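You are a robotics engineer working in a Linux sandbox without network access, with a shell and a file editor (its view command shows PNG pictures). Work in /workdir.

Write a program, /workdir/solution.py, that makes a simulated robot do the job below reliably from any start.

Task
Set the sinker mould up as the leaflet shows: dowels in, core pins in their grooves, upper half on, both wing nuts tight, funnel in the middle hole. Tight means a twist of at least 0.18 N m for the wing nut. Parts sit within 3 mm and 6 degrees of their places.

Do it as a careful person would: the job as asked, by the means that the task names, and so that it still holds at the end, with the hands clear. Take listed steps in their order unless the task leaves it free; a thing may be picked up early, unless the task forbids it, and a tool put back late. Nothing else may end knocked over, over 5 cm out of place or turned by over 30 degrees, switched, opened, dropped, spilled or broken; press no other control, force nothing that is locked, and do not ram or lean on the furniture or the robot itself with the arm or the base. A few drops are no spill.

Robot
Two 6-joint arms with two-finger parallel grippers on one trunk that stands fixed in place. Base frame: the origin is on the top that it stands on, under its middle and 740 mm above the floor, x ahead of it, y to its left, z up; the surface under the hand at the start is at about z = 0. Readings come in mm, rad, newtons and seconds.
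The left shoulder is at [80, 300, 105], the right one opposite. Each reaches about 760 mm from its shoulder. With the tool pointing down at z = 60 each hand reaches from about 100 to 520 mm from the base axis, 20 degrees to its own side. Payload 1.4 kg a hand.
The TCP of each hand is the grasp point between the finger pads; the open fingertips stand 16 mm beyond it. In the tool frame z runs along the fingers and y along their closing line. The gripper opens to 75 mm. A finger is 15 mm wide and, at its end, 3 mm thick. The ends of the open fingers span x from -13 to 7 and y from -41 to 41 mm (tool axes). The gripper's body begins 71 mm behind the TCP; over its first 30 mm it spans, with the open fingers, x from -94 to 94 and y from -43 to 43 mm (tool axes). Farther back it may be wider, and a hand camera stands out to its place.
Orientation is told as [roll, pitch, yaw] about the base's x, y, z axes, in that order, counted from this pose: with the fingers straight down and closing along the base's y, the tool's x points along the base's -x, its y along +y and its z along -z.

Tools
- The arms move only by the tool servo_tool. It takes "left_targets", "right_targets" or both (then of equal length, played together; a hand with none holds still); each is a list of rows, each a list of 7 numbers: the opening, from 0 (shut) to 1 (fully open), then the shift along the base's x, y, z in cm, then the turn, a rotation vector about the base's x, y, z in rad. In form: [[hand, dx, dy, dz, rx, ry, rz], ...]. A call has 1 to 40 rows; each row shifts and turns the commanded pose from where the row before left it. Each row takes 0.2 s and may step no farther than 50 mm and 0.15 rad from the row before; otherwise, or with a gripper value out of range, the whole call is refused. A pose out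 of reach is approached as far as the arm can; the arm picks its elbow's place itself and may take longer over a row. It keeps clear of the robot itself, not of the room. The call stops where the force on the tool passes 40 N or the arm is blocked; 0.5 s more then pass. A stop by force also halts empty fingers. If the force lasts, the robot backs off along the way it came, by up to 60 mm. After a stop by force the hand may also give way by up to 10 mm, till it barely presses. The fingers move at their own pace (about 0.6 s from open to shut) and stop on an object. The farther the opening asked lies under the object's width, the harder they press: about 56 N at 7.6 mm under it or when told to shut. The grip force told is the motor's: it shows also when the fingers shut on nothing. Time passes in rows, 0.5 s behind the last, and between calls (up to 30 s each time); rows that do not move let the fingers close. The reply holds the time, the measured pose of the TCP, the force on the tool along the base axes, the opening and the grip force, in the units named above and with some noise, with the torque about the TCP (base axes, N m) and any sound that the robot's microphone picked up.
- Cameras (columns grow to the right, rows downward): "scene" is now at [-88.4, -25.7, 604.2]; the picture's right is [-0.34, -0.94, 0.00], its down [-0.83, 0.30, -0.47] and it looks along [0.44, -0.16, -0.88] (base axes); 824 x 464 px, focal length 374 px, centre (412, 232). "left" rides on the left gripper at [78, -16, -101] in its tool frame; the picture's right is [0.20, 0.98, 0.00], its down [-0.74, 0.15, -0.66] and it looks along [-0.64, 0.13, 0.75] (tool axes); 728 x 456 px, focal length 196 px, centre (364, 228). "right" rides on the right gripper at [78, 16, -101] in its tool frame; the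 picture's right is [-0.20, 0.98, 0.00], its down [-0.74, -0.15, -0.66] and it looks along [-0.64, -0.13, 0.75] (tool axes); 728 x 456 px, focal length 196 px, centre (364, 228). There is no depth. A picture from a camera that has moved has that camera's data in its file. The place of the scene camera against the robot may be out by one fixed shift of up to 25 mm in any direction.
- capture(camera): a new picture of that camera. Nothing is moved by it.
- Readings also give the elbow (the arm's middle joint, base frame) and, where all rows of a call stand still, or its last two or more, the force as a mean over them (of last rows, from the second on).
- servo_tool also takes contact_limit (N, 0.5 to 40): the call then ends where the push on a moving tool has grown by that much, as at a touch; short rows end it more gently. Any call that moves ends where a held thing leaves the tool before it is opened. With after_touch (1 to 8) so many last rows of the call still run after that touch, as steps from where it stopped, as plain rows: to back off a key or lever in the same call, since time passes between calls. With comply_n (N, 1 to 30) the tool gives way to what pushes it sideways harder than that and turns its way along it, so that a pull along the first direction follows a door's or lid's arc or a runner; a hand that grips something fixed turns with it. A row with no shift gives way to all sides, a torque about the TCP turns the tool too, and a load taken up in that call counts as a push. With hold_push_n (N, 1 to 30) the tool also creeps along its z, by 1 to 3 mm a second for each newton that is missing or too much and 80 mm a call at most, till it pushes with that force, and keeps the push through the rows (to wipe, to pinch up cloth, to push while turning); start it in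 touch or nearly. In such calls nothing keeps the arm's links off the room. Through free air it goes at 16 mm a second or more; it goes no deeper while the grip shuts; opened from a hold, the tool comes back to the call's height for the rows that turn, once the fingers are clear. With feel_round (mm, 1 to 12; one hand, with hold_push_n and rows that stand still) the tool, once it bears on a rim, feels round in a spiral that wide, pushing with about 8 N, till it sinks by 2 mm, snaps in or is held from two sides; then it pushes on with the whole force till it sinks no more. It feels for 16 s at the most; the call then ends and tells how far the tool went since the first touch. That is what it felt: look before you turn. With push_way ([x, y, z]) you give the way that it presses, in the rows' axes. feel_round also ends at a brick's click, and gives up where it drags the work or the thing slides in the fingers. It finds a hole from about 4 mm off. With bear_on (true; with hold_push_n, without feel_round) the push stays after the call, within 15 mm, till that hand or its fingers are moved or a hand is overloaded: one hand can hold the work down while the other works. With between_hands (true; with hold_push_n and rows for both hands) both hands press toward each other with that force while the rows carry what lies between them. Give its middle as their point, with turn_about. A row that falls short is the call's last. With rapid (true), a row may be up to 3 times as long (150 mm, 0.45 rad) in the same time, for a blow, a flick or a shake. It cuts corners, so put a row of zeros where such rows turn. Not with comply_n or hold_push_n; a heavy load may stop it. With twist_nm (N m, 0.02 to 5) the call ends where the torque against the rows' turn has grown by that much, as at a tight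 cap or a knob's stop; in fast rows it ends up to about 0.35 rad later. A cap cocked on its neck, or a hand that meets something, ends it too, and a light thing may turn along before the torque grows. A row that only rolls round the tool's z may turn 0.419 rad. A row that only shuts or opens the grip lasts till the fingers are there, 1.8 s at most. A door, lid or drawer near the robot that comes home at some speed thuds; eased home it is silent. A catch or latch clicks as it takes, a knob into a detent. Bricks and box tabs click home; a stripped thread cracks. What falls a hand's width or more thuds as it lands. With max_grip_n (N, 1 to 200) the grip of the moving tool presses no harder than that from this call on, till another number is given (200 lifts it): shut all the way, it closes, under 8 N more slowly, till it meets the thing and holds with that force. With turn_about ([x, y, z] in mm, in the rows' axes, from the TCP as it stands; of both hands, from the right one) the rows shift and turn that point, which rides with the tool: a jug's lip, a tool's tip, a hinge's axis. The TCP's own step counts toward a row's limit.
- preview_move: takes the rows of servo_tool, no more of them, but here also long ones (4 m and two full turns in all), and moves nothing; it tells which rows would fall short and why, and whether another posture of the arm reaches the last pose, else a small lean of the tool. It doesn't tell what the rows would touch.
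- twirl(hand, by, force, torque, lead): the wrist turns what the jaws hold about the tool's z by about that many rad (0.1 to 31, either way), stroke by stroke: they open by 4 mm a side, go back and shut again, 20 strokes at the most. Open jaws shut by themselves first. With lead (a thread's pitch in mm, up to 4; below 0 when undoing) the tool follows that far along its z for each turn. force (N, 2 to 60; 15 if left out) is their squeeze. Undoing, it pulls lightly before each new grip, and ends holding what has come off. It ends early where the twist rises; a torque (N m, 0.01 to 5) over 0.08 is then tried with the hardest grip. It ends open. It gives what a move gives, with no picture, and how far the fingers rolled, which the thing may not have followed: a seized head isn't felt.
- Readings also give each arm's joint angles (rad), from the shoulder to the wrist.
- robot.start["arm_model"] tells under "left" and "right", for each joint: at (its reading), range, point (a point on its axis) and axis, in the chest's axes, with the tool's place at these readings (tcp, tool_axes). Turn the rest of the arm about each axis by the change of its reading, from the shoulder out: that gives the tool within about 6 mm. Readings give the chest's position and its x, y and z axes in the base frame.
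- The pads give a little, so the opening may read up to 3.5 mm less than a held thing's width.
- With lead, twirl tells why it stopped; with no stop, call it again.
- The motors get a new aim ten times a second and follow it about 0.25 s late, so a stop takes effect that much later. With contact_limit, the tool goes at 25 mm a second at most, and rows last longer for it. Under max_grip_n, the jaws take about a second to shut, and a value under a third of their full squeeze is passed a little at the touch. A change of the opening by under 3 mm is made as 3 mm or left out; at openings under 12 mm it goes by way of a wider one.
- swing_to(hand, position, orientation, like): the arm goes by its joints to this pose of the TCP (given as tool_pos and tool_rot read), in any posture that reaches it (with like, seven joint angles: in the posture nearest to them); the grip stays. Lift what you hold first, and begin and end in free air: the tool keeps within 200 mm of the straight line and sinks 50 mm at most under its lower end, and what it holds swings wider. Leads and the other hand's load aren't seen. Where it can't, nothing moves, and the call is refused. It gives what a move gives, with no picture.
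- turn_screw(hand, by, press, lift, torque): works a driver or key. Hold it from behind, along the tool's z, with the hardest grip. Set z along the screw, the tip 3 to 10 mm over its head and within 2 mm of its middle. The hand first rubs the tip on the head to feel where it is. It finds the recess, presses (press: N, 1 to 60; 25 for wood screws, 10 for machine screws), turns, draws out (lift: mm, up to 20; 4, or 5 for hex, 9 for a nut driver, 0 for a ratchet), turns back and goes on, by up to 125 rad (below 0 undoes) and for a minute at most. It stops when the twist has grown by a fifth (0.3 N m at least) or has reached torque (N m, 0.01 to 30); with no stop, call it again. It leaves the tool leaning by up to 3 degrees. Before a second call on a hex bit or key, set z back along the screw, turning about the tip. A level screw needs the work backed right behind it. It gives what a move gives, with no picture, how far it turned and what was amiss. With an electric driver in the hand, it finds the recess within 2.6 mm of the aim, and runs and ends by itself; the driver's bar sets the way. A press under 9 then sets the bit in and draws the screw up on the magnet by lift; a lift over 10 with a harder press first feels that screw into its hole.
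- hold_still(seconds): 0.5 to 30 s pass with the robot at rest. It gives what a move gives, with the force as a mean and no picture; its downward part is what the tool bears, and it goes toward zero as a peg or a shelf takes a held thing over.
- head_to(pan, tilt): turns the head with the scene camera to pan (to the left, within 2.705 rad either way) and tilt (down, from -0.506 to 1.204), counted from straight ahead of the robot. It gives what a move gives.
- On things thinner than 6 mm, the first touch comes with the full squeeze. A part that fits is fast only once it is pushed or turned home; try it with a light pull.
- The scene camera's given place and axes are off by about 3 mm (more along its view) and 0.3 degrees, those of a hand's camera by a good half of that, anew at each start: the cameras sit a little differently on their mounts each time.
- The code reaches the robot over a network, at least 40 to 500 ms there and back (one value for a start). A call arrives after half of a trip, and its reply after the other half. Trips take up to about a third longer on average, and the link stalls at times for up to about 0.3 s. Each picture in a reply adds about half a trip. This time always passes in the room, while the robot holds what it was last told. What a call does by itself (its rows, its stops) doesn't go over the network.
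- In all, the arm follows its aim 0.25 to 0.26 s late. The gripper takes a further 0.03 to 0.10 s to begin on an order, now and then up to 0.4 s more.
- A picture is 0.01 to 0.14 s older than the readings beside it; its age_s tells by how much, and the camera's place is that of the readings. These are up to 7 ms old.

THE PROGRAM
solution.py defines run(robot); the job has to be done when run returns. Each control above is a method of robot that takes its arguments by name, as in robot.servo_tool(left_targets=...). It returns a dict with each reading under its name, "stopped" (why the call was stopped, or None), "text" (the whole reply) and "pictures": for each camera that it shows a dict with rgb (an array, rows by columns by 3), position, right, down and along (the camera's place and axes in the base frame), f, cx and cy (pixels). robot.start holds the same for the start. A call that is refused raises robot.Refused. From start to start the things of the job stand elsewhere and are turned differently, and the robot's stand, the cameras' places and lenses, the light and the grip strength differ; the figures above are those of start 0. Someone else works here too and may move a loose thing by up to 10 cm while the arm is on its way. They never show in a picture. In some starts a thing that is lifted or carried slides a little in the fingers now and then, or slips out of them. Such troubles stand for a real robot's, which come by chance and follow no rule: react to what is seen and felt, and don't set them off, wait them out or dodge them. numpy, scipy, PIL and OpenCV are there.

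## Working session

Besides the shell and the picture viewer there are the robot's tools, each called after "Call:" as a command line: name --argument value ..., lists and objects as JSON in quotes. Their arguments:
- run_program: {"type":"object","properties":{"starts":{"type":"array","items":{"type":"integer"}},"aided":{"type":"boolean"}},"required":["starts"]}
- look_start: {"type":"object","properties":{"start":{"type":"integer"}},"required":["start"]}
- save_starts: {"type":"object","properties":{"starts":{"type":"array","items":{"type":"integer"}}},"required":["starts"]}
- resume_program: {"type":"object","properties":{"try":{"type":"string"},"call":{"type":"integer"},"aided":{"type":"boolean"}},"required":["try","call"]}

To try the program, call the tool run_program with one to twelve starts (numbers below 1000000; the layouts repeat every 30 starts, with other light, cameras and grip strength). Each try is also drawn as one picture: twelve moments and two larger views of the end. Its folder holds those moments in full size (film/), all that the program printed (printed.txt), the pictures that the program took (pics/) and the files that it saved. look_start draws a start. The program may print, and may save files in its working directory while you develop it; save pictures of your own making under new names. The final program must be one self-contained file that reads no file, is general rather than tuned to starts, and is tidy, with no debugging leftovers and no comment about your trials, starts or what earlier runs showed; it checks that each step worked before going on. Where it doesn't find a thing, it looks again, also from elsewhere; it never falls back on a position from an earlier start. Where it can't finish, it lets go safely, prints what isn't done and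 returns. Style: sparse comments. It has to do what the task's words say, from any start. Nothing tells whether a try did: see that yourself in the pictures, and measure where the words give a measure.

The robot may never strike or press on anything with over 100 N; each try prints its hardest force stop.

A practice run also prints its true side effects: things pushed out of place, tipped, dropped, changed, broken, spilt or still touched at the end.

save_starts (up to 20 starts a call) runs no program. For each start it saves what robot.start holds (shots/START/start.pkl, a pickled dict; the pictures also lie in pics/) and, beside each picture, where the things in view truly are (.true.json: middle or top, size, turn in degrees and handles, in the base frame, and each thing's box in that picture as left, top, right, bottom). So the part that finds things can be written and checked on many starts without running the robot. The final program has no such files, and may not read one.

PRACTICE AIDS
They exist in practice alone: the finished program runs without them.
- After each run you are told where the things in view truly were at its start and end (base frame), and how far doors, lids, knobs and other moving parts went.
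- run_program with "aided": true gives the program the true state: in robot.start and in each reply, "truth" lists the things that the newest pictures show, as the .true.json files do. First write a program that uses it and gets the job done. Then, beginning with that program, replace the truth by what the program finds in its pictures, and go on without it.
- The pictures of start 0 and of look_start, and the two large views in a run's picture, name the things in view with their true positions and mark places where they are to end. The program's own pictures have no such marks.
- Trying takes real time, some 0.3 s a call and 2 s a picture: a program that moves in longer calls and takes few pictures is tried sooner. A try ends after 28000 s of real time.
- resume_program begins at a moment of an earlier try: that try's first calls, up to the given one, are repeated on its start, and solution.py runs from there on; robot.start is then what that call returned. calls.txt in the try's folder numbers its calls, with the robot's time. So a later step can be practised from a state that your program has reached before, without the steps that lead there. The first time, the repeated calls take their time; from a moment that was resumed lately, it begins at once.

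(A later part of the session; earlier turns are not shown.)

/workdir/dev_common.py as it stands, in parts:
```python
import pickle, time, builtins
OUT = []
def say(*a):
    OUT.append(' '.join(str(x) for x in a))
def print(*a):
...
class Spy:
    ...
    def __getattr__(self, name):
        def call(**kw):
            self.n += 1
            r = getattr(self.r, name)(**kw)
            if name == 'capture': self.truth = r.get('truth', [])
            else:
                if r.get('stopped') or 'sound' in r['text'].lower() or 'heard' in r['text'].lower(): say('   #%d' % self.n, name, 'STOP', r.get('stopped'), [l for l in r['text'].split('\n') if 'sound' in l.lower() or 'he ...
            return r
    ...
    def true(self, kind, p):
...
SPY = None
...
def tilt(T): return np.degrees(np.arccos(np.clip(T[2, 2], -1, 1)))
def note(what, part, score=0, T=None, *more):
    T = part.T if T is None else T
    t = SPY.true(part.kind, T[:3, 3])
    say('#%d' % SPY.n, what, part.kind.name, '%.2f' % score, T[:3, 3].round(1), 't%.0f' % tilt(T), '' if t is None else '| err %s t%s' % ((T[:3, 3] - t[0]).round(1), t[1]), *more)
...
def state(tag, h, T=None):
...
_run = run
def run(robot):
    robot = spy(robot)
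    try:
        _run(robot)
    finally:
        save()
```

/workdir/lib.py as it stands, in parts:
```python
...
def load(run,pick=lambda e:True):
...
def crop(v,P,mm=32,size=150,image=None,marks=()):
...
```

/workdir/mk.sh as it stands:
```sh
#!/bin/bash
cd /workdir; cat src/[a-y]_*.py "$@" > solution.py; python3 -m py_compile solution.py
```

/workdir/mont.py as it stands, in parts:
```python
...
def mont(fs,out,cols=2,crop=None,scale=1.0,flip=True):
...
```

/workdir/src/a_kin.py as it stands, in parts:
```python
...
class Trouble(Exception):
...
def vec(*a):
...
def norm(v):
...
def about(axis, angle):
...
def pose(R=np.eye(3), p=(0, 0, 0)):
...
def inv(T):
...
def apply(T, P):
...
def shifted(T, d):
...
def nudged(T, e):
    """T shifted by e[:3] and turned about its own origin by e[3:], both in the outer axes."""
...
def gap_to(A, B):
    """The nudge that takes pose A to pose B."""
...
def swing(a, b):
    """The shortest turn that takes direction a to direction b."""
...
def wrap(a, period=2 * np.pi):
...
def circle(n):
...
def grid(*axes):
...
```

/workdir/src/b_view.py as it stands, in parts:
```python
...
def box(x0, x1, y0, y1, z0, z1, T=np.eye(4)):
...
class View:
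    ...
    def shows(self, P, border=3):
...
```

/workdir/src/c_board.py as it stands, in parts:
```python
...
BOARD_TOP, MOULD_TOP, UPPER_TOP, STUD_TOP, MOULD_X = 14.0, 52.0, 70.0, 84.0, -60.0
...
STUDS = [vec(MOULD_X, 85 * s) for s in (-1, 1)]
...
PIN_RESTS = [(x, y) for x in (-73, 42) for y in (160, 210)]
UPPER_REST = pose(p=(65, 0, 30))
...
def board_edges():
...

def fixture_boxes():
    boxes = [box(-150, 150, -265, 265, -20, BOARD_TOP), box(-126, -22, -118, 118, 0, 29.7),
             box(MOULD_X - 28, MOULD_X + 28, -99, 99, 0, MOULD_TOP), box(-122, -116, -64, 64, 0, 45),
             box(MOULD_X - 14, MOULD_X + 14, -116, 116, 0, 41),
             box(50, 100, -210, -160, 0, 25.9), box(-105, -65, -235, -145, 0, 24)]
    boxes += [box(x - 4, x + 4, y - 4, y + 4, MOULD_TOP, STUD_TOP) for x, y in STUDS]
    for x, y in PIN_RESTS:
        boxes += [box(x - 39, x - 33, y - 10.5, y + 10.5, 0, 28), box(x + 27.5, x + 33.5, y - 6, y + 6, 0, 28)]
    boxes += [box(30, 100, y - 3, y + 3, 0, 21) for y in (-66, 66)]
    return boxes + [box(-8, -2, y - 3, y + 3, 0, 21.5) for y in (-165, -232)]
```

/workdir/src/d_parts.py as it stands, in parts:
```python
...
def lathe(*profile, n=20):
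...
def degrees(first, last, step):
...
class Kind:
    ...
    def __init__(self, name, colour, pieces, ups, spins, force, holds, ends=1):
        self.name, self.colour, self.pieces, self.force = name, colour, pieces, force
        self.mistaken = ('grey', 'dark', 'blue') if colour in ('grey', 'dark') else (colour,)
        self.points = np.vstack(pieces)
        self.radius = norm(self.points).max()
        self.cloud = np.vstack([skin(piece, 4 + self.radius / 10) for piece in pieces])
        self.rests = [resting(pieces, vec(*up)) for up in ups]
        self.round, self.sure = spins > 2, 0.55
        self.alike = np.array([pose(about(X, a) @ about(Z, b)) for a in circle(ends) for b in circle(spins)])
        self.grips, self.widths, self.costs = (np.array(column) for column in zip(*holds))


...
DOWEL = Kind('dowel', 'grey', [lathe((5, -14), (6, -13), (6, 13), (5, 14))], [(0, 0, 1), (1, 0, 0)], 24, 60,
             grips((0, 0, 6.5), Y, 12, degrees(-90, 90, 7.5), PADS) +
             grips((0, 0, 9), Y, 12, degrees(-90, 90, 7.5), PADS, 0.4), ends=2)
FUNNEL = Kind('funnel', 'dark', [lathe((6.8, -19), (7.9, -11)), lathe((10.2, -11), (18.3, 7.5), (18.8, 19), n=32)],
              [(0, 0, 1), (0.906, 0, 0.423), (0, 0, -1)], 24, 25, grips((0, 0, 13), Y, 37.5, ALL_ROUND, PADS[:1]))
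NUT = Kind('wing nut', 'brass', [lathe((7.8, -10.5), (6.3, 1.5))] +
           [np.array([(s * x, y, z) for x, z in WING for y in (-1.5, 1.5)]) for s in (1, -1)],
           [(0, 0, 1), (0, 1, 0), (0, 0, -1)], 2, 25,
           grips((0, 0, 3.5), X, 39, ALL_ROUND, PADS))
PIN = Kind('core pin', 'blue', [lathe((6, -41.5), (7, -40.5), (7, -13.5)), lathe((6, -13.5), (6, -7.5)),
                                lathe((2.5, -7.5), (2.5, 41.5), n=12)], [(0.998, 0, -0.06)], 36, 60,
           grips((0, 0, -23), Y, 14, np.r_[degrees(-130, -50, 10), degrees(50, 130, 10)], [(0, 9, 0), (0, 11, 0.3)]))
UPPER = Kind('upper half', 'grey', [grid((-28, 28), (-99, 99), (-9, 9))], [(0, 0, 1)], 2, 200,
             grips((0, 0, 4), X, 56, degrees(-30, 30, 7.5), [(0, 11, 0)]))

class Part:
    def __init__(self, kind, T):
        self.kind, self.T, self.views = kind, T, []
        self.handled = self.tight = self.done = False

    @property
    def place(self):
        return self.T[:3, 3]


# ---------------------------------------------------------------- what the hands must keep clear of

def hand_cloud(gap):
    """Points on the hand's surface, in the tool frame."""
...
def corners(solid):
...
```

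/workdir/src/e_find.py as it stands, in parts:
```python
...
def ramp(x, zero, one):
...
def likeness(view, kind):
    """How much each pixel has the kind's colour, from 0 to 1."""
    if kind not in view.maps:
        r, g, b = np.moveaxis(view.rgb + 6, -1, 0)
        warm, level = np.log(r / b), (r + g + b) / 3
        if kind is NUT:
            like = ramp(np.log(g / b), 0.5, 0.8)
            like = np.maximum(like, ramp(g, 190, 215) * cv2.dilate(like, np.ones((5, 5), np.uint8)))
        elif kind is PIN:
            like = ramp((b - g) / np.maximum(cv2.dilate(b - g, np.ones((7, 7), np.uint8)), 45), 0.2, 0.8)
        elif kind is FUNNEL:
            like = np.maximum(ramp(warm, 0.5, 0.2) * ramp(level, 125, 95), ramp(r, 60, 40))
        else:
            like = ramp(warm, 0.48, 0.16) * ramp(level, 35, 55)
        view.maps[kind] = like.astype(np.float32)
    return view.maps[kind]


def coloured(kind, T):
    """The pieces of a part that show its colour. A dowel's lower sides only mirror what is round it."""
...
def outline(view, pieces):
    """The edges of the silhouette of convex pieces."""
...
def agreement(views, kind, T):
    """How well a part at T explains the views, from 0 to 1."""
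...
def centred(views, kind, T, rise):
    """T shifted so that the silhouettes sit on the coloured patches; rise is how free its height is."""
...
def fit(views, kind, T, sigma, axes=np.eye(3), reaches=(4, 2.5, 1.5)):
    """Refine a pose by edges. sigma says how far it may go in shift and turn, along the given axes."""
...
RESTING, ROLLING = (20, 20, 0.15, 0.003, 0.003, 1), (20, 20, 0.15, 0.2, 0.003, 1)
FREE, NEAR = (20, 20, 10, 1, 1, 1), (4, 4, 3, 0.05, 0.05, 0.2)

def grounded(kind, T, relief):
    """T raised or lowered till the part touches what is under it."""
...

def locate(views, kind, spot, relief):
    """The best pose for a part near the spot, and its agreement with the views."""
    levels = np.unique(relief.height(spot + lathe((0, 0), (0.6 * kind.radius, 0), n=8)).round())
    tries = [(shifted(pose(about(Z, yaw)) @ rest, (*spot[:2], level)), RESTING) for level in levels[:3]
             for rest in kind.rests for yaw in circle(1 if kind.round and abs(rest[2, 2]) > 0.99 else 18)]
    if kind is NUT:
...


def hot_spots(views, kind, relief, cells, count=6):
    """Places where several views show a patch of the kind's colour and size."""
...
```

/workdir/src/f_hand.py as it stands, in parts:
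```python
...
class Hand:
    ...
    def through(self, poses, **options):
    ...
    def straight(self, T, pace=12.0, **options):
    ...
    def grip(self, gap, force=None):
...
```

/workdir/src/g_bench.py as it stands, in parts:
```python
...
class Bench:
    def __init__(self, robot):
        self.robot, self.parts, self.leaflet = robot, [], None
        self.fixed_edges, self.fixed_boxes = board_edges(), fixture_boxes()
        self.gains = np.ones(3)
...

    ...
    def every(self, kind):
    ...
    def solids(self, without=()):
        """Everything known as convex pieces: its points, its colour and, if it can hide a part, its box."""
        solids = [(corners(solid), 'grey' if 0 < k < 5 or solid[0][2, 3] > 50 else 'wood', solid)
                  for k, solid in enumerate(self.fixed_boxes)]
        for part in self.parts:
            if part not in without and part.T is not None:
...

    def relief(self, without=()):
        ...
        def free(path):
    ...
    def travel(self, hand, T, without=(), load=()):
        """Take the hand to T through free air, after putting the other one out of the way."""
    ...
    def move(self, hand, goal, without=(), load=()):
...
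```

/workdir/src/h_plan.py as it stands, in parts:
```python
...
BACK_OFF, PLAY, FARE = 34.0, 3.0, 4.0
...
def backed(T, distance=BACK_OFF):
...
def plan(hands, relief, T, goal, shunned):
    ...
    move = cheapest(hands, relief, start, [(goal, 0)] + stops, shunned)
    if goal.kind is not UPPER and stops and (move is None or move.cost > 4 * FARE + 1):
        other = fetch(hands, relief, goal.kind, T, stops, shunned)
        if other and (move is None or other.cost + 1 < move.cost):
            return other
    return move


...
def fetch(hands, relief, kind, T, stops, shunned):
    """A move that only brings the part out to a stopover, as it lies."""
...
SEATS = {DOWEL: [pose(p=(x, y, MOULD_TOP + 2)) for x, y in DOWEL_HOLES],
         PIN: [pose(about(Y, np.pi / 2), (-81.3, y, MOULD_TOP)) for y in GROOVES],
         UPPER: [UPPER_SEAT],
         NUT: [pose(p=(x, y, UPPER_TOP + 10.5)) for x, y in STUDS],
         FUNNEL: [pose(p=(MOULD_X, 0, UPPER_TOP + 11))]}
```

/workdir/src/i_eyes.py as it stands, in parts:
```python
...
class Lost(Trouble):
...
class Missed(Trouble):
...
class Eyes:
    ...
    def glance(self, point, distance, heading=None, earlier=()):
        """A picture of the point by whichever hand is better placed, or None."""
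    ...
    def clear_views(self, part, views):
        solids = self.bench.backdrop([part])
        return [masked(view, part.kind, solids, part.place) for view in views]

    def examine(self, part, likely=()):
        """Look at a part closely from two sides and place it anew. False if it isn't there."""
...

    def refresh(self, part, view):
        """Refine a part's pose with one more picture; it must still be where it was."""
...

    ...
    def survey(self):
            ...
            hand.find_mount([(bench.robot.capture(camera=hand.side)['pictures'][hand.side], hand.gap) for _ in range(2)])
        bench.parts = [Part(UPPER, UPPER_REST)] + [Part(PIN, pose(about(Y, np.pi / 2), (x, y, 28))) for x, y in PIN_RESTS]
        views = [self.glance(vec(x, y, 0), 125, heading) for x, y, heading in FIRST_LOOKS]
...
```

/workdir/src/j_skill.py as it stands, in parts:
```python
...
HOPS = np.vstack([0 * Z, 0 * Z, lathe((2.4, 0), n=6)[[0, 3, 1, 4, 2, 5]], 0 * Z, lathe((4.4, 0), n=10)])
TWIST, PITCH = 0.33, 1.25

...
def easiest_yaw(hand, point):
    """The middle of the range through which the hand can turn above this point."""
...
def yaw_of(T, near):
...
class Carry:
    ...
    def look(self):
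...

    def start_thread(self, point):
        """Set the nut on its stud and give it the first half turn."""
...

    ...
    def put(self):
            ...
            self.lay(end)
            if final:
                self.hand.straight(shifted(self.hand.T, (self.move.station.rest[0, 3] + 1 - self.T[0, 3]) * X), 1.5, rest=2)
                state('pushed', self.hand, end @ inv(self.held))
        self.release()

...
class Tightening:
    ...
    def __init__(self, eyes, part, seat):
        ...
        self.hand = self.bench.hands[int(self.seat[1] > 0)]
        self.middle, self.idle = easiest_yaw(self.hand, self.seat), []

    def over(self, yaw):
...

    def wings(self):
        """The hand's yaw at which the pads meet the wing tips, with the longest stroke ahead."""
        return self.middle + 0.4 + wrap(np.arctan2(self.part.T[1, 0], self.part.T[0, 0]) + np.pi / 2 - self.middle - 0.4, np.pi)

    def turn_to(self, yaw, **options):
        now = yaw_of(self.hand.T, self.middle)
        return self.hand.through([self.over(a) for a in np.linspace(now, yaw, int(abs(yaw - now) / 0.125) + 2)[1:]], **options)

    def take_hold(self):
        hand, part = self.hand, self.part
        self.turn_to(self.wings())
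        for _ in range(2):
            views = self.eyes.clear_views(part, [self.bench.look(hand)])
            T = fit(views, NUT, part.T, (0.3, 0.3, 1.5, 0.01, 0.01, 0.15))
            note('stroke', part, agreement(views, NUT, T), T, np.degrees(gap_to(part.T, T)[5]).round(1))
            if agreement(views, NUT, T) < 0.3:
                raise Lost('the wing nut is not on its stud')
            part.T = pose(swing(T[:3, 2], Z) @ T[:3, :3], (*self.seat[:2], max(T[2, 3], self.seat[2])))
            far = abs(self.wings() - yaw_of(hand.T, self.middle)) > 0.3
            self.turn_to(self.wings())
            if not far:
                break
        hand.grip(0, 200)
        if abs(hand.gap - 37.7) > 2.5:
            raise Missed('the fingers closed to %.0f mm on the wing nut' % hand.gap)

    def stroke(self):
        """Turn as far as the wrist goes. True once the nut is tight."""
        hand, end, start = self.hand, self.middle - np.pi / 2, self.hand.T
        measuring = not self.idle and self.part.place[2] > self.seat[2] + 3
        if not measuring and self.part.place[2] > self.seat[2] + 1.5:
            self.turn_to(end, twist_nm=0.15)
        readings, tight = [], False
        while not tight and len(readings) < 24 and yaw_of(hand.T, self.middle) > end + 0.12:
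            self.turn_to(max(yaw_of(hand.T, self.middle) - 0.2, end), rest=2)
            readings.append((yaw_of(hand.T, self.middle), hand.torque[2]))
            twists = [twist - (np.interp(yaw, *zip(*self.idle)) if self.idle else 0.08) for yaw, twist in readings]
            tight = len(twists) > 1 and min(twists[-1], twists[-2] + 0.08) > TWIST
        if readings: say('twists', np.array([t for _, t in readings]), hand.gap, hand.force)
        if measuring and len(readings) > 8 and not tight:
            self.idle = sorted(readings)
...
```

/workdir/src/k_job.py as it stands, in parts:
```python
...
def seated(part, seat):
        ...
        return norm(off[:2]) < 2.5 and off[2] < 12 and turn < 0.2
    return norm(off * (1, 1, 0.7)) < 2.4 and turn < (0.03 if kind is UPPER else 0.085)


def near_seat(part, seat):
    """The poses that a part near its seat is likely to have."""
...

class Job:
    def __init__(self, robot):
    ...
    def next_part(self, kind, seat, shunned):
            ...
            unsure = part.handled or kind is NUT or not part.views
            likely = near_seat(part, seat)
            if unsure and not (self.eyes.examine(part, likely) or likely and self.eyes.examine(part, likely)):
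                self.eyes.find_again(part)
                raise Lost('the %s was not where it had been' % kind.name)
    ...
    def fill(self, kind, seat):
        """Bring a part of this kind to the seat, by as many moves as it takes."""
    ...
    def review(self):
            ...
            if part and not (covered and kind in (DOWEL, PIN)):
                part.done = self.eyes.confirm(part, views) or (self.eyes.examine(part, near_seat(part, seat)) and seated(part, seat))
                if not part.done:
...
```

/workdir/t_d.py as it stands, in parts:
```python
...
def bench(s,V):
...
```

```bash
cd /workdir && python3 - <<'EOF'
p='src/h_plan.py'; s=open(p).read()
a=s.index('SEATS = '); seats=s[a:]; s=s[:a].rstrip()+'\n'
s=s.replace('''    if goal.kind is not UPPER and stops and (move is None or move.cost > 4 * FARE + 1):
        other = fetch(hands, relief, goal.kind, T, stops, shunned)
        if other and (move is None or other.cost + 1 < move.cost):
            return other
    return move
''','''    failures = sum(norm((S - T)[:3, 3]) < 35 for S in shunned)
    if goal.kind is not UPPER and stops and (move is None or failures > 1):
        return fetch(hands, relief, goal.kind, T, stops, shunned) or move
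    return move
''')
open(p,'w').write(s)

p='src/d_parts.py'; s=open(p).read()
s=s.replace('''class Part:
''',seats.rstrip()+'''
STORED = {PIN: [pose(about(Y, np.pi / 2), (x, y, 28)) for x, y in PIN_RESTS], UPPER: [UPPER_REST]}


def homes(kind):
    """The poses in which the fixtures can hold a part of this kind."""
    heights = {DOWEL: (0, 5, 10), NUT: (0, 3.5, 7, 12)}.get(kind, [0])
    return STORED.get(kind, []) + [shifted(seat, z * Z) @ pose(about(Z, yaw)) for seat in SEATS[kind] for z in heights
                                   for yaw in (degrees(0, 165, 15) if kind is NUT else [0])]


class Part:
''')
s=s.replace("        self.radius = norm(self.points).max()\n","        self.radius, self.mark = norm(self.points).max(), -27.5 * Z * (colour == 'blue')\n")
s=s.replace('''        return self.T[:3, 3]
''','''        return self.T[:3, 3]

    @property
    def mark(self):
        return apply(self.T, self.kind.mark)
''')
open(p,'w').write(s)

p='src/e_find.py'; s=open(p).read()
a=s.index('def locate('); b=s.index('def hot_spots(')
s=s[:a]+'''def locate(views, kind, spot, relief, likely=()):
    """The best pose for a part whose colour shows near the spot, and its agreement with the views."""
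    levels = np.unique(relief.height(spot + lathe((0, 0), (min(0.6 * kind.radius, 14), 0), n=8)).round())
    tries = [(shifted(pose(about(Z, yaw)) @ rest, level * Z), RESTING) for level in levels[:3]
             for rest in kind.rests for yaw in circle(1 if kind.round and abs(rest[2, 2]) > 0.99 else 18)]
    if kind is NUT:
        tries += [(pose(about(Z, a) @ about(X, b) @ about(Z, c), (levels[0] + 10) * Z), FREE)
                  for a, b, c in grid(circle(12), degrees(30, 150, 30), degrees(-30, 30, 30))]
    ranked = []
    for T, sigma in tries:
        T = centred(views, kind, shifted(T, (spot - apply(T, kind.mark)) * (1, 1, 0)), sigma[2] / 10)
        ranked.append((agreement(views, kind, T) + 0.05 * (sigma is RESTING), T, sigma))
    results = [(0, None)]
    for _, T, sigma in sorted(ranked, key=lambda row: -row[0])[:6]:
        T = centred(views, kind, T, sigma[2] / 10)
        if kind is NUT and sigma is RESTING and abs(T[2, 2]) < 0.1:
            T = fit(views, kind, T, ROLLING, np.c_[T[:3, 2], np.cross(Z, T[:3, 2]), Z])
        else:
            T = fit(views, kind, T, sigma)
        loose = [(fit(views, kind, T, FREE, reaches=(3, 2, 1.5)), 0.03 if kind is NUT else 0.06)]
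        for T, doubt in [(T, 0.02 * (sigma is FREE))] + loose * (kind is not DOWEL and len(views) > 1):
            doubt += 0.03 * max(abs(grounded(kind, T, relief)[2, 3] - T[2, 3]) - 2, 0)
            results.append((agreement(views, kind, T) - doubt, T))
    held = [T for T in homes(kind) if norm((apply(T, kind.mark) - spot)[:2]) < 14 + 80 * (kind is UPPER)]
    for T in sorted(held, key=lambda T: -agreement(views, kind, T))[:3]:
        T = fit(views, kind, T, NEAR)
        results.append((agreement(views, kind, T) + 0.05, T))
    for T in likely:
        T = fit(views, kind, T, NEAR)
        results.append((agreement(views, kind, T) - 0.05, T))
    return max(results, key=lambda row: row[0])


'''+s[b:]
open(p,'w').write(s)

p='src/i_eyes.py'; s=open(p).read()
a=s.index('    def examine('); b=s.index('    def refresh(')
s=s[:a]+'''    def examine(self, part):
        """Look at a part closely from two sides and place it anew. False if it isn't there."""
        part.views, score, spot, likely = [], 0, part.mark, [part.T]
        for _ in range(3):
            view = self.glance(part.mark, 45, None, part.views)
            if view is None or not view.shows(part.mark):
                continue
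            part.views.append(view)
            score, T = locate(self.clear_views(part, part.views), part.kind, spot, self.bench.relief([part]), likely)
            note('examine', part, score, T)
            if score > 0.4:
                spot = apply(T, part.kind.mark)
            if len(part.views) > 1 and not 0.3 < score < 0.68:
                break
        if len(part.views) < 2 or score < part.kind.sure:
            return False
        part.T = T
        return True

'''+s[b:]
s=s.replace("solids, part.place) for view in views]","solids, part.mark) for view in views]")
s=s.replace("bench.parts = [Part(UPPER, UPPER_REST)] + [Part(PIN, pose(about(Y, np.pi / 2), (x, y, 28))) for x, y in PIN_RESTS]","bench.parts = [Part(kind, T) for kind, poses in STORED.items() for T in poses]")
open(p,'w').write(s)

p='src/k_job.py'; s=open(p).read()
a=s.index('def near_seat('); b=s.index('class Job:')
s=s[:a]+s[b:]
s=s.replace('''            likely = near_seat(part, seat)
            if unsure and not (self.eyes.examine(part, likely) or likely and self.eyes.examine(part, likely)):
''','''            if unsure and not (self.eyes.examine(part) or part.handled and self.eyes.examine(part)):
''')
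s=s.replace("self.eyes.examine(part, near_seat(part, seat))","self.eyes.examine(part)")
s=s.replace("return norm(off * (1, 1, 0.7)) < 2.4 and","return norm(off * (1, 1, 0.7)) < 2.2 and")
open(p,'w').write(s)

p='src/j_skill.py'; s=open(p).read()
s=s.replace('''            if final:
                self.hand.straight(shifted(self.hand.T, (self.move.station.rest[0, 3] + 1 - self.T[0, 3]) * X), 1.5, rest=2)
                state('pushed', self.hand, end @ inv(self.held))
''','''            if final:
                self.slide_home(self.move.station.rest[0, 3])
''')
s=s.replace('''    def start_thread(''','''    def slide_home(self, x):
        """Push a pin along its groove till the ferrule nears the mould."""
        for _ in range(4):
            if self.T[0, 3] < x:
                self.hand.straight(shifted(self.hand.T, min(x + 1.2 - self.T[0, 3], 3) * X), 1.5)
                note('pushed', self.part, 0, self.T, self.hand.force)

    def start_thread(''')
s=s.replace("TWIST, PITCH = 0.33, 1.25","TWIST, PITCH = 0.27, 1.25")
a=s.index('    def wings(self):')
s=s[:a]+'''    def wings(self):
        """The hand's yaw at which the pads meet the wing tips, with a long stroke ahead and the wings leading a little."""
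        yaw = np.arctan2(self.part.T[1, 0], self.part.T[0, 0]) + np.pi / 2 + 0.07
        return self.middle + 0.4 + wrap(yaw - self.middle - 0.4, np.pi)

    def yaw(self):
        return yaw_of(self.hand.T, self.middle)

    def turn_to(self, yaw, **options):
        yaws = np.linspace(self.yaw(), yaw, int(abs(yaw - self.yaw()) / 0.125) + 2)[1:]
        return self.hand.through([self.over(a) for a in yaws], **options)

    def take_hold(self):
        hand, part = self.hand, self.part
        self.turn_to(self.wings())
        views = self.eyes.clear_views(part, [self.bench.look(hand)])
        T = fit(views, NUT, part.T, (0.3, 0.3, 1.5, 0.01, 0.01, 0.15))
        note('stroke', part, agreement(views, NUT, T), T, np.degrees(gap_to(part.T, T)[5]).round(1))
        if agreement(views, NUT, T) < 0.4:
            raise Lost('the wing nut is not as expected on its stud')
        part.T = pose(swing(T[:3, 2], Z) @ T[:3, :3], (*self.seat[:2], max(T[2, 3], self.seat[2])))
        self.turn_to(self.wings())
        hand.grip(0, 200)
        if abs(hand.gap - 37.7) > 2.5:
            raise Missed('the fingers closed to %.0f mm on the wing nut' % hand.gap)

    def stroke(self):
        """Turn as far as the wrist goes. True once the nut is tight. The arm's own drag is measured while it runs free."""
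        hand, end, start = self.hand, self.middle - np.pi / 2, self.yaw()
        height, readings, twists = self.part.place[2] - self.seat[2], [], [0.0, 0.0]
        measuring = self.drag is None and height > 3
        if height > 1.5 and not measuring:
            self.turn_to(end, twist_nm=0.15)
        while len(readings) < 40 and self.yaw() > end + 0.12 and hand.gap > 33:
            self.turn_to(max(self.yaw() - (0.2 if twists[-1] < 0.08 else 0.08), end), rest=2)
            readings.append((self.yaw(), hand.torque[2]))
            twists.append(hand.torque[2] - (0.08 if self.drag is None else np.polyval(self.drag, self.yaw())))
            if min(twists[-1], twists[-2] + 0.05) > TWIST:
                break
        if readings: say('twists', np.array([t for _, t in readings]), hand.gap, hand.force)
        tight = max(min(b, a + 0.05) for a, b in zip(twists, twists[1:])) > TWIST - 0.05 * (hand.gap <= 33)
        if measuring and len(readings) > 8 and not tight:
            self.drag = np.polyfit(*zip(*readings), 2)
        turned = start - self.yaw()
        self.part.T = nudged(self.part.T, np.r_[-PITCH * turned / (2 * np.pi) * Z, -turned * Z])
        hand.grip(55)
        return tight

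    def run(self):
        hand = self.hand
        hand.opening = 55 / 75
        self.bench.travel(hand, backed(self.over(self.wings())))
        self.eyes.refresh(self.part, self.bench.look(hand))
        try:
            hand.straight(self.over(self.wings()))
            for _ in range(24):
                self.take_hold()
                if self.stroke():
                    return
            raise Trouble('the wing nut does not get tight')
        finally:
            if hand.gap < 50:
                hand.grip(55)
            hand.straight(backed(hand.T))
'''
s=s.replace("self.middle, self.idle = easiest_yaw(self.hand, self.seat), []","self.middle, self.drag = easiest_yaw(self.hand, self.seat), None")
open(p,'w').write(s)

p='dev_common.py'; s=open(p).read()
s=s.replace("            self.n += 1\n","            self.n += 1\n            if self.n > CAP: raise RuntimeError('cap')\n")
s=s.replace("OUT = []\n","OUT = []\nCAP = 1150\n")
s=s.replace("    t = SPY.true(part.kind, T[:3, 3])","    if T is None: return say('#%d' % SPY.n, what, part.kind.name, 'none')\n    t = SPY.true(part.kind, T[:3, 3])")
s=s.replace("def note(what, part, score=0, T=None, *more):\n    T = part.T if T is None else T\n","def note(what, part, score=0, T=None, *more):\n")
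s=s.replace("        _run(robot)\n    finally:","        _run(robot)\n    except Exception:\n        import traceback; print(traceback.format_exc()[-600:])\n    finally:")
open(p,'w').write(s)
EOF
cat > t_x.py <<'EOF'
exec(open('lib.py').read())
import sys,time
class Fake:
    def __init__(s,n): s.start=pickle.load(open(f'shots/{n%30}/start.pkl','rb'))
    def capture(s,camera): return s.start
    def head_to(s,**k): print('head')
KINDS={k.name:k for k in (DOWEL,PIN,UPPER,NUT,FUNNEL)}
NAMES = {'funnel': 'pouring funnel', 'wing nut': 'wing nut', 'dowel': 'steel dowel', 'core pin': 'core pin', 'upper half': 'upper mould half'}
def note(*a): pass
def setup(run,V):
    B=Bench(Fake(int(run.split('start')[1]))); B.leaflet=None
    B.parts=[Part(KINDS[k],T) for k,T in V[-1].e['parts']]
    return B,Eyes(B)
def redo(run,ns,name,P,ims=None,likely=False):
    V=load(run,lambda e:e['n'] in ns); B,E=setup(run,V); kind=KINDS[name]
    part=min([p for p in B.every(kind) if p.T is not None],key=lambda p:norm(p.place-P))
    t0=time.time(); vs=E.clear_views(part,V); sc,T=locate(vs,kind,part.mark,B.relief([part]),[part.T]*likely)
    t=min([t for t in V[-1].e['truth'] if t['name']==NAMES[name]],key=lambda t:norm(t['centre']-P))
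    print(ns,name,'%.2f'%sc,T[:3,3]-t['centre'],np.degrees(np.arccos(T[2,2])).round(),t['tilt'],'t%.1f'%(time.time()-t0))
    if ims is not None:
        for v in vs: ims.append(crop(v,apply(T,kind.mark),30,200,marks=[outline(v,coloured(kind,T)).point])); ims.append(crop(v,apply(T,kind.mark),30,200,likeness(v,kind)*180+(v.hidden>0)*70))
    return T
if __name__=='__main__':
    ims=[];r='023_start0'
    redo(r,(507,509),'core pin',vec(-73,160,28),ims); redo(r,(666,668),'core pin',vec(42,160,28)); redo(r,(661,663),'core pin',vec(-83,-50,52))
    redo(r,(1228,1230),'wing nut',vec(-60,-85,88),ims); redo(r,(1374,1376),'wing nut',vec(-60,-85,81),ims); redo(r,(1378,1380),'wing nut',vec(-60,-85,81),ims)
    redo(r,(503,505),'dowel',vec(-76,68,54)); redo(r,(1164,1166),'upper half',vec(-60,0,61))
    mont(ims,'pics/m.png',4,None,1,False)
EOF
python3 t_x.py
```

```text
(507, 509) core pin 0.76 [-0.53  0.42 -0.12] 90.0 90 t0.1
(666, 668) core pin 0.76 [ 0.2  -0.31  0.67] 88.0 90 t0.1
(661, 663) core pin 0.78 [0.35 0.26 0.24] 90.0 90 t0.1
(1228, 1230) wing nut 0.49 [ 0.89 -0.4  -1.38] 3.0 0 t0.4
(1374, 1376) wing nut 0.51 [0.96 0.24 0.11] 7.0 0 t0.4
(1378, 1380) wing nut 0.46 [ 1.54  0.53 -1.08] 7.0 0 t0.4
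(503, 505) dowel 0.80 [-0.01  0.36  0.09] 1.0 180 t0.3
(1164, 1166) upper half 0.93 [-0.25 -0.45  0.6 ] 0.0 0 t0.7
```

View /workdir/pics/m.png

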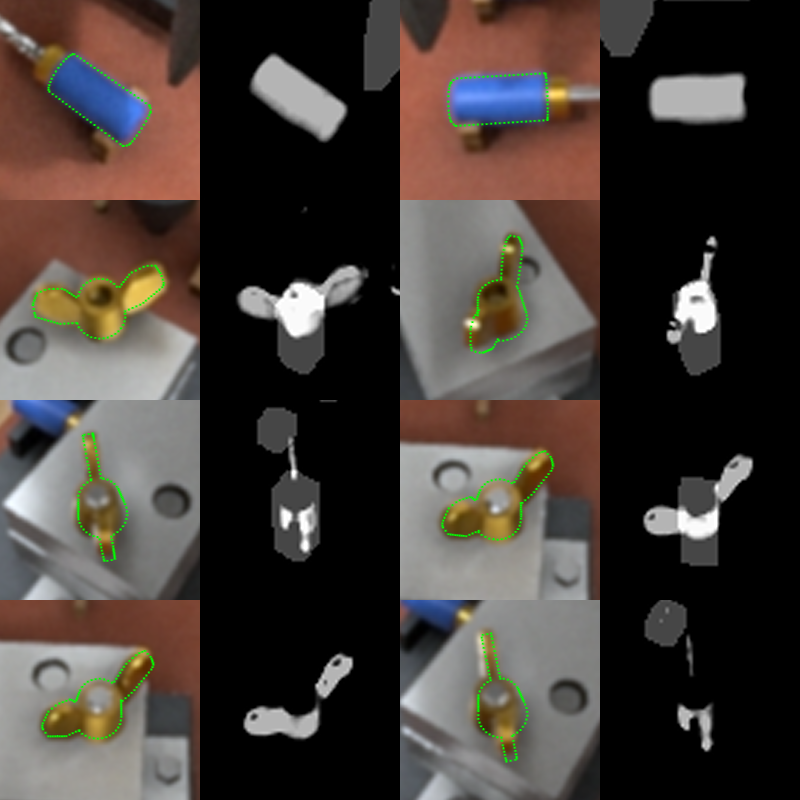

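```bash
cd /workdir && python3 - <<'EOF'
p='src/e_find.py'; s=open(p).read()
s=s.replace('''            like = ramp(np.log(g / b), 0.5, 0.8)
''','''            on_metal = np.zeros_like(view.hidden)
            view.fill(on_metal, grid((MOULD_X - 26, MOULD_X + 26), (-97, 97), (MOULD_TOP, UPPER_TOP)))
            like = ramp(np.log(g / b) + 0.3 * on_metal, 0.5, 0.8)
''')
open(p,'w').write(s)
p='src/g_bench.py'; s=open(p).read()
s=s.replace('''        solids = [(corners(solid), 'grey' if 0 < k < 5 or solid[0][2, 3] > 50 else 'wood', solid)
                  for k, solid in enumerate(self.fixed_boxes)]
''','''        solids = [(corners(solid), 'grey' if 0 < k < 7 else 'wood', None if k in (5, 6) else solid)
                  for k, solid in enumerate(self.fixed_boxes)]
        solids += [(lathe((2.5, STUD_TOP - 1), (2.5, STUD_TOP)) + (x, y, 0), 'brass', None) for x, y in STUDS]
''')
open(p,'w').write(s)
EOF
python3 t_x.py | sed -n 4,6p; grep -n "boxes = \[box" -A6 src/c_board.py | head -8
```

```text
(1228, 1230) wing nut 0.67 [-0.14  0.02 -0.2 ] 2.0 0 t0.4
(1374, 1376) wing nut 0.65 [0.02 0.4  0.45] 3.0 0 t0.4
(1378, 1380) wing nut 0.77 [ 0.95  0.54 -1.23] 3.0 0 t0.4
44:    boxes = [box(-150, 150, -265, 265, -20, BOARD_TOP), box(-126, -22, -118, 118, 0, 29.7),
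45-             box(MOULD_X - 28, MOULD_X + 28, -99, 99, 0, MOULD_TOP), box(-122, -116, -64, 64, 0, 45),
46-             box(MOULD_X - 14, MOULD_X + 14, -116, 116, 0, 41),
47-             box(50, 100, -210, -160, 0, 25.9), box(-105, -65, -235, -145, 0, 24)]
48-    boxes += [box(x - 4, x + 4, y - 4, y + 4, MOULD_TOP, STUD_TOP) for x, y in STUDS]
49-    for x, y in PIN_RESTS:
50-        boxes += [box(x - 39, x - 33, y - 10.5, y + 10.5, 0, 28), box(x + 27.5, x + 33.5, y - 6, y + 6, 0, 28)]
```

View /workdir/pics/m.png

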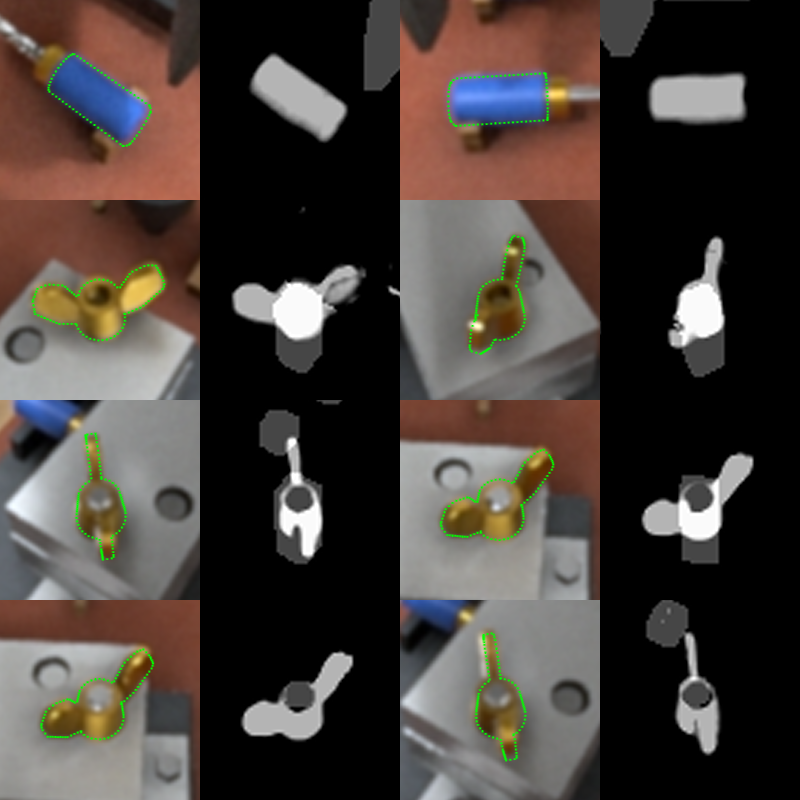

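```bash
cd /workdir && python3 - <<'EOF'
p='src/c_board.py'; s=open(p).read()
a=s.index('def fixture_boxes')
s=s[:a]+'''def fixtures():
    """What stands fixed on the board, as boxes with their sorts."""
    metal = [box(-126, -22, -118, 118, 0, 29.7), box(MOULD_X - 28, MOULD_X + 28, -99, 99, 0, MOULD_TOP),
             box(-122, -116, -64, 64, 0, 45), box(MOULD_X - 14, MOULD_X + 14, -116, 116, 0, 41)]
    studs = [box(x - 4, x + 4, y - 4, y + 4, MOULD_TOP, STUD_TOP) for x, y in STUDS]
    wood = [box(-150, 150, -265, 265, -20, BOARD_TOP), box(50, 100, -210, -160, 0, 25.9), box(-105, -65, -235, -145, 0, 24)]
    for x, y in PIN_RESTS:
        wood += [box(x - 39, x - 33, y - 10.5, y + 10.5, 0, 28), box(x + 27.5, x + 33.5, y - 6, y + 6, 0, 28)]
    wood += [box(30, 100, y - 3, y + 3, 0, 21) for y in (-66, 66)] + [box(-8, -2, y - 3, y + 3, 0, 21.5) for y in (-165, -232)]
    return [(solid, sort) for solids, sort in ((metal, 'grey'), (studs, 'stud'), (wood, 'wood')) for solid in solids]
'''
open(p,'w').write(s)
p='src/g_bench.py'; s=open(p).read()
s=s.replace("board_edges(), fixture_boxes()","board_edges(), [solid for solid, _ in fixtures()]")
s=s.replace('''        solids = [(corners(solid), 'grey' if 0 < k < 7 else 'wood', None if k in (5, 6) else solid)
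                  for k, solid in enumerate(self.fixed_boxes)]
''','''        solids = [(corners(solid), *(('grey', None) if sort == 'stud' else (sort, solid))) for solid, sort in fixtures()]
''')
open(p,'w').write(s)
p='src/e_find.py'; s=open(p).read()
s=s.replace('''[:3]:
        T = fit(views, kind, T, NEAR)
''','''[:3]:
        T = fit(views, kind, T, THREADED if kind is NUT else NEAR)
''')
s=s.replace("FREE, NEAR = (20, 20, 10, 1, 1, 1), (4, 4, 3, 0.05, 0.05, 0.2)","FREE, NEAR, THREADED = (20, 20, 10, 1, 1, 1), (4, 4, 3, 0.05, 0.05, 0.2), (0.3, 0.3, 2, 0.01, 0.01, 0.15)")
open(p,'w').write(s)
p='src/j_skill.py'; s=open(p).read()
s=s.replace("(0.3, 0.3, 1.5, 0.01, 0.01, 0.15)","THREADED")
open(p,'w').write(s)
EOF
python3 t_x.py | sed -n 4,6p; ./mk.sh dev_common.py
```

```text
(1228, 1230) wing nut 0.80 [-0.03  0.06 -0.05] 0.0 0 t0.4
(1374, 1376) wing nut 0.76 [0.24 0.28 0.07] 0.0 0 t0.4
(1378, 1380) wing nut 0.75 [ 0.47  0.4  -0.39] 0.0 0 t0.4
```

Call:
run_program --starts '[0,1,2,3,4,5]' --aided true

```text
start 0: the program ran to its end; ended at 352 s after 266 calls; force stops 0; side effects: none; picture: runs/024_start0/film.png
truly, at the start (base frame, mm): core pin middle [267.0, 210.0, 28.0], turned -90.0 degrees; core pin middle [267.0, 160.0, 28.0], turned -90.0 degrees; core pin middle [382.0, 210.0, 28.0], turned -90.0 degrees; core pin middle [382.0, 160.0, 28.0], turned -90.0 degrees; steel dowel middle [355.0, -141.0, 28.0], turned 32.0 degrees; steel dowel middle [220.0, -281.0, 6.0], turned 180.0 degrees; upper mould half middle [405.0, 0.0, 30.0], turned -90.0 degrees; pouring funnel middle [306.0, -172.0, 33.0], turned 29.0 degrees; wing nut middle [357.0, -291.0, 8.0], turned -91.0 degrees; wing nut middle [299.0, -241.0, 22.0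], turned -115.0 degrees; casting board middle [340.0, 0.0, 14.0], turned -90.0 degrees; sinker mould middle [266.0, 0.0, 49.0], turned -90.0 degrees; mould leaflet middle [622.0, -29.0, 133.0], turned -88.0 degrees
truly, at the end (base frame, mm): core pin middle [268.0, 210.0, 28.0], turned -90.0 degrees; core pin middle [268.0, 160.0, 28.0], turned -90.0 degrees; core pin middle [383.0, 210.0, 28.0], turned -90.0 degrees; core pin middle [383.0, 160.0, 28.0], turned -90.0 degrees; steel dowel middle [296.0, -68.0, 54.0], turned 45.0 degrees; steel dowel middle [256.0, 76.0, 58.0], turned -147.0 degrees; upper mould half middle [405.0, 0.0, 30.0], turned -90.0 degrees; pouring funnel middle [306.0, -172.0, 33.0], turned 29.0 degrees; wing nut middle [357.0, -291.0, 8.0], turned -91.0 degrees; wing nut middle [298.0, -243.0, 22.0], turned -115.0 degrees
#261 Setback: the dowel does not go in.
#262 Cannot go on: no free way for the right hand.
#266 Not done: dowel, core pin, core pin, core pin, core pin, upper half, wing nut, wing nut, funnel.

start 1: the program ran to its end; ended at 1920 s after 1150 calls; force stops 1, the hardest at 40 N; side effects: none; picture: runs/024_start1/film.png
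truly, at the start (base frame, mm): core pin middle [217.0, 210.0, 28.0], turned -90.0 degrees; core pin middle [217.0, 160.0, 28.0], turned -90.0 degrees; core pin middle [332.0, 210.0, 28.0], turned -90.0 degrees; core pin middle [332.0, 160.0, 28.0], turned -90.0 degrees; steel dowel middle [398.0, -280.0, 14.0], turned -172.0 degrees; steel dowel middle [295.0, -134.0, 28.0], turned -177.0 degrees; upper mould half middle [355.0, 0.0, 30.0], turned -90.0 degrees; pouring funnel middle [271.0, -214.0, 33.0], turned -64.0 degrees; wing nut middle [419.0, -249.0, 22.0], turned 171.0 degrees; wing nut middle [126.0, -195.0, 8.0], turned -57.0 degrees; mould leaflet middle [565.0, 9.0, 133.0], turned -92.0 degrees; casting board middle [290.0, 0.0, 14.0], turned -90.0 degrees; sinker mould middle [216.0, 0.0, 49.0], turned -90.0 degrees
truly, at the end (base frame, mm): core pin middle [209.0, 16.0, 52.0], turned -90.0 degrees; core pin middle [209.0, -50.0, 52.0], turned -90.0 degrees; core pin middle [207.0, 49.0, 52.0], turned -90.0 degrees; core pin middle [208.0, -16.0, 52.0], turned -91.0 degrees; steel dowel middle [214.0, 68.0, 54.0], turned 164.0 degrees; steel dowel middle [246.0, -68.0, 54.0], turned -151.0 degrees; upper mould half middle [229.0, -1.0, 61.0], turned -90.0 degrees; pouring funnel middle [230.0, 0.0, 78.0], turned -138.0 degrees; wing nut middle [230.0, 85.0, 81.0], turned 113.0 degrees; wing nut middle [230.0, -85.0, 81.0], turned 41.0 degrees; casting board middle [290.0, 0.0, 14.0], turned -90.0 degrees; sinker mould middle [216.0, 0.0, 49.0], turned -90.0 degrees; mould leaflet middle [565.0, 9.0, 133.0], turned -92.0 degrees
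#71 Setback: the dowel is not where it was.
#372 Setback: the fingers closed to 0 mm on the wing nut.
#420 Setback: the right hand was stopped: stopped in row 16 (right hand): the held thing left the tool; the commanded pose is now the measured one.
#620 Setback: the right hand was stopped: stopped in row 4 (right hand): the held thing left the tool; the commanded pose is now the measured one.
#931 Setback: the right hand was stopped: stopped in row 23 (right hand): the force on the tool passed its limit at 40 N (the readings are from after the stop); the commanded pose is now the measured one.
#933 Setback: the funnel is not where it was.
#1008 Setback: the funnel was not where it had been.
#1151 look(self, hand, *a, **k); keep(v, hand.side, parts=[(p.kind.name, p.T) for p in self.parts], fit=v.fit); return v
  File "solution.py", line 1210, in look
    return hand.look(self.marks(), cover, loaded)
           ~~~~~~~~~^^^^^^^^^^^^^^^^^^^^^^^^^^^^^
  File "solution.py", line 934, in look
    view = View(self.robot.capture(camera=self.side)['pictures'][self.side], self.T @ self.mount)
                ~~~~~~~~~~~~~~~~~~^^^^^^^^^^^^^^^^^^
  File "solution.py", line 1964, in call
    if self.n > CAP: raise RuntimeError('cap')
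                     ^^^^^^^^^^^^^^^^^^^^^^^^^
RuntimeError: cap

start 2: the program ran to its end; ended at 2238 s after 1120 calls; force stops 0; side effects: none; picture: runs/024_start2/film.png
truly, at the start (base frame, mm): core pin middle [267.0, 210.0, 28.0], turned -90.0 degrees; core pin middle [267.0, 160.0, 28.0], turned -90.0 degrees; core pin middle [382.0, 210.0, 28.0], turned -90.0 degrees; core pin middle [382.0, 160.0, 28.0], turned -90.0 degrees; steel dowel middle [468.0, -141.0, 28.0], turned 94.0 degrees; steel dowel middle [437.0, -138.0, 28.0], turned 53.0 degrees; upper mould half middle [405.0, 0.0, 30.0], turned -90.0 degrees; pouring funnel middle [301.0, -241.0, 33.0], turned -50.0 degrees; wing nut middle [169.0, -120.0, 7.0], turned -139.0 degrees; wing nut middle [480.0, -196.0, 22.0], turned -8.0 degrees; casting board middle [340.0, 0.0, 14.0], turned -90.0 degrees; sinker mould middle [266.0, 0.0, 49.0], turned -90.0 degrees; mould leaflet middle [628.0, 27.0, 133.0], turned -89.0 degrees
truly, at the end (base frame, mm): core pin middle [259.0, 17.0, 52.0], turned -90.0 degrees; core pin middle [258.0, -49.0, 52.0], turned -90.0 degrees; core pin middle [257.0, 50.0, 52.0], turned -90.0 degrees; core pin middle [258.0, -16.0, 52.0], turned -91.0 degrees; upper mould half middle [279.0, 1.0, 61.0], turned -90.0 degrees; pouring funnel middle [279.0, 1.0, 78.0], turned -16.0 degrees; wing nut middle [280.0, -85.0, 81.0], turned 28.0 degrees; wing nut middle [280.0, 85.0, 81.0], turned -61.0 degrees
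#582 Setback: the fingers closed to 0 mm on the wing nut.
#1116 Setback: a funnel cannot be found.
#1116 Cannot go on: a funnel cannot be found.
#1120 Not done: funnel.

start 3: the program ran to its end; ended at 1629 s after 977 calls; force stops 0; side effects: none; picture: runs/024_start3/film.png
truly, at the start (base frame, mm): core pin middle [267.0, 260.0, 28.0], turned -90.0 degrees; core pin middle [267.0, 210.0, 28.0], turned -90.0 degrees; core pin middle [382.0, 260.0, 28.0], turned -90.0 degrees; core pin middle [382.0, 210.0, 28.0], turned -90.0 degrees; steel dowel middle [373.0, -245.0, 14.0], turned 123.0 degrees; steel dowel middle [461.0, -137.0, 28.0], turned 157.0 degrees; upper mould half middle [405.0, 50.0, 30.0], turned -90.0 degrees; pouring funnel middle [484.0, 14.0, 33.0], turned 164.0 degrees; wing nut middle [172.0, -104.0, 9.0], turned 4.0 degrees; wing nut middle [183.0, -218.0, 11.0], turned 176.0 degrees; casting board middle [340.0, 50.0, 14.0], turned -90.0 degrees; sinker mould middle [266.0, 50.0, 49.0], turned -90.0 degrees; mould leaflet middle [632.0, 61.0, 133.0], turned -90.0 degrees
truly, at the end (base frame, mm): 
#887 Setback: the funnel was not where it had been.
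#902 Setback: the funnel slipped out of the fingers.
#919 Setback: the funnel slipped out of the fingers.
#936 Setback: the funnel slipped out of the fingers.
#953 Setback: the funnel slipped out of the fingers.
#971 Setback: the funnel slipped out of the fingers.
#973 Cannot go on: the funnel slipped out of the fingers.
#977 Not done: funnel.

start 4: the program ran to its end; ended at 1130 s after 784 calls; force stops 0; side effects: none; picture: runs/024_start4/film.png
truly, at the start (base frame, mm): core pin middle [267.0, 210.0, 28.0], turned -90.0 degrees; core pin middle [267.0, 160.0, 28.0], turned -90.0 degrees; core pin middle [382.0, 210.0, 28.0], turned -90.0 degrees; core pin middle [382.0, 160.0, 28.0], turned -90.0 degrees; steel dowel middle [500.0, -238.0, 14.0], turned -174.0 degrees; steel dowel middle [313.0, -242.0, 28.0], turned -21.0 degrees; upper mould half middle [405.0, 0.0, 30.0], turned -90.0 degrees; pouring funnel middle [281.0, -290.0, 19.0], turned 173.0 degrees; wing nut middle [479.0, -115.0, 22.0], turned -89.0 degrees; wing nut middle [416.0, -234.0, 22.0], turned -8.0 degrees; casting board middle [340.0, 0.0, 14.0], turned -90.0 degrees; sinker mould middle [266.0, 0.0, 49.0], turned -90.0 degrees; mould leaflet middle [618.0, 25.0, 133.0], turned -92.0 degrees
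truly, at the end (base frame, mm): core pin middle [257.0, 17.0, 52.0], turned -91.0 degrees; core pin middle [258.0, -50.0, 52.0], turned -90.0 degrees; core pin middle [259.0, 50.0, 52.0], turned -90.0 degrees; core pin middle [258.0, -17.0, 52.0], turned -89.0 degrees; steel dowel middle [264.0, 68.0, 54.0], turned -140.0 degrees; steel dowel middle [296.0, -68.0, 54.0], turned 6.0 degrees; upper mould half middle [280.0, 1.0, 61.0], turned -90.0 degrees; pouring funnel middle [281.0, -290.0, 19.0], turned 173.0 degrees; wing nut middle [479.0, -113.0, 22.0], turned -89.0 degrees; wing nut middle [420.0, -241.0, 25.0], turned -163.0 degrees
#305 Setback: the wing nut slipped out of the fingers.
#320 Setback: the fingers closed to 1 mm on the wing nut.
#607 Setback: the fingers closed to 0 mm on the wing nut.
#650 Setback: the wing nut slipped out of the fingers.
#691 Setback: the fingers closed to 0 mm on the wing nut.
#780 Cannot go on: the wing nut does not stay in its place.
#784 Not done: wing nut, wing nut, funnel.

start 5: the program ran to its end; ended at 1835 s after 1053 calls; force stops 0; side effects: none; picture: runs/024_start5/film.png
truly, at the start (base frame, mm): core pin middle [267.0, 210.0, 28.0], turned -90.0 degrees; core pin middle [267.0, 160.0, 28.0], turned -90.0 degrees; core pin middle [382.0, 210.0, 28.0], turned -90.0 degrees; core pin middle [382.0, 160.0, 28.0], turned -90.0 degrees; steel dowel middle [169.0, -234.0, 14.0], turned -50.0 degrees; steel dowel middle [467.0, -180.0, 28.0], turned -78.0 degrees; upper mould half middle [405.0, 0.0, 30.0], turned -90.0 degrees; pouring funnel middle [388.0, -246.0, 33.0], turned 14.0 degrees; wing nut middle [241.0, -258.0, 22.0], turned -20.0 degrees; wing nut middle [163.0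, -133.0, 8.0], turned 56.0 degrees; casting board middle [340.0, 0.0, 14.0], turned -90.0 degrees; sinker mould middle [266.0, 0.0, 49.0], turned -90.0 degrees; mould leaflet middle [613.0, -1.0, 133.0], turned -87.0 degrees
truly, at the end (base frame, mm): core pin middle [258.0, 16.0, 52.0], turned -90.0 degrees; core pin middle [258.0, -50.0, 52.0], turned -90.0 degrees; core pin middle [258.0, 50.0, 52.0], turned -90.0 degrees; core pin middle [257.0, -17.0, 52.0], turned -90.0 degrees; upper mould half middle [279.0, -1.0, 61.0], turned -90.0 degrees; pouring funnel middle [279.0, -1.0, 78.0], turned -62.0 degrees; wing nut middle [280.0, 85.0, 81.0], turned 120.0 degrees; wing nut middle [280.0, -85.0, 81.0], turned -158.0 degrees
#88 Setback: the dowel is not where it was.
#730 Setback: the right hand was stopped: stopped in row 6 (right hand): the held thing left the tool; the commanded pose is now the measured one.
#1049 Setback: a funnel cannot be found.
#1049 Cannot go on: a funnel cannot be found.
#1053 Not done: funnel.
```

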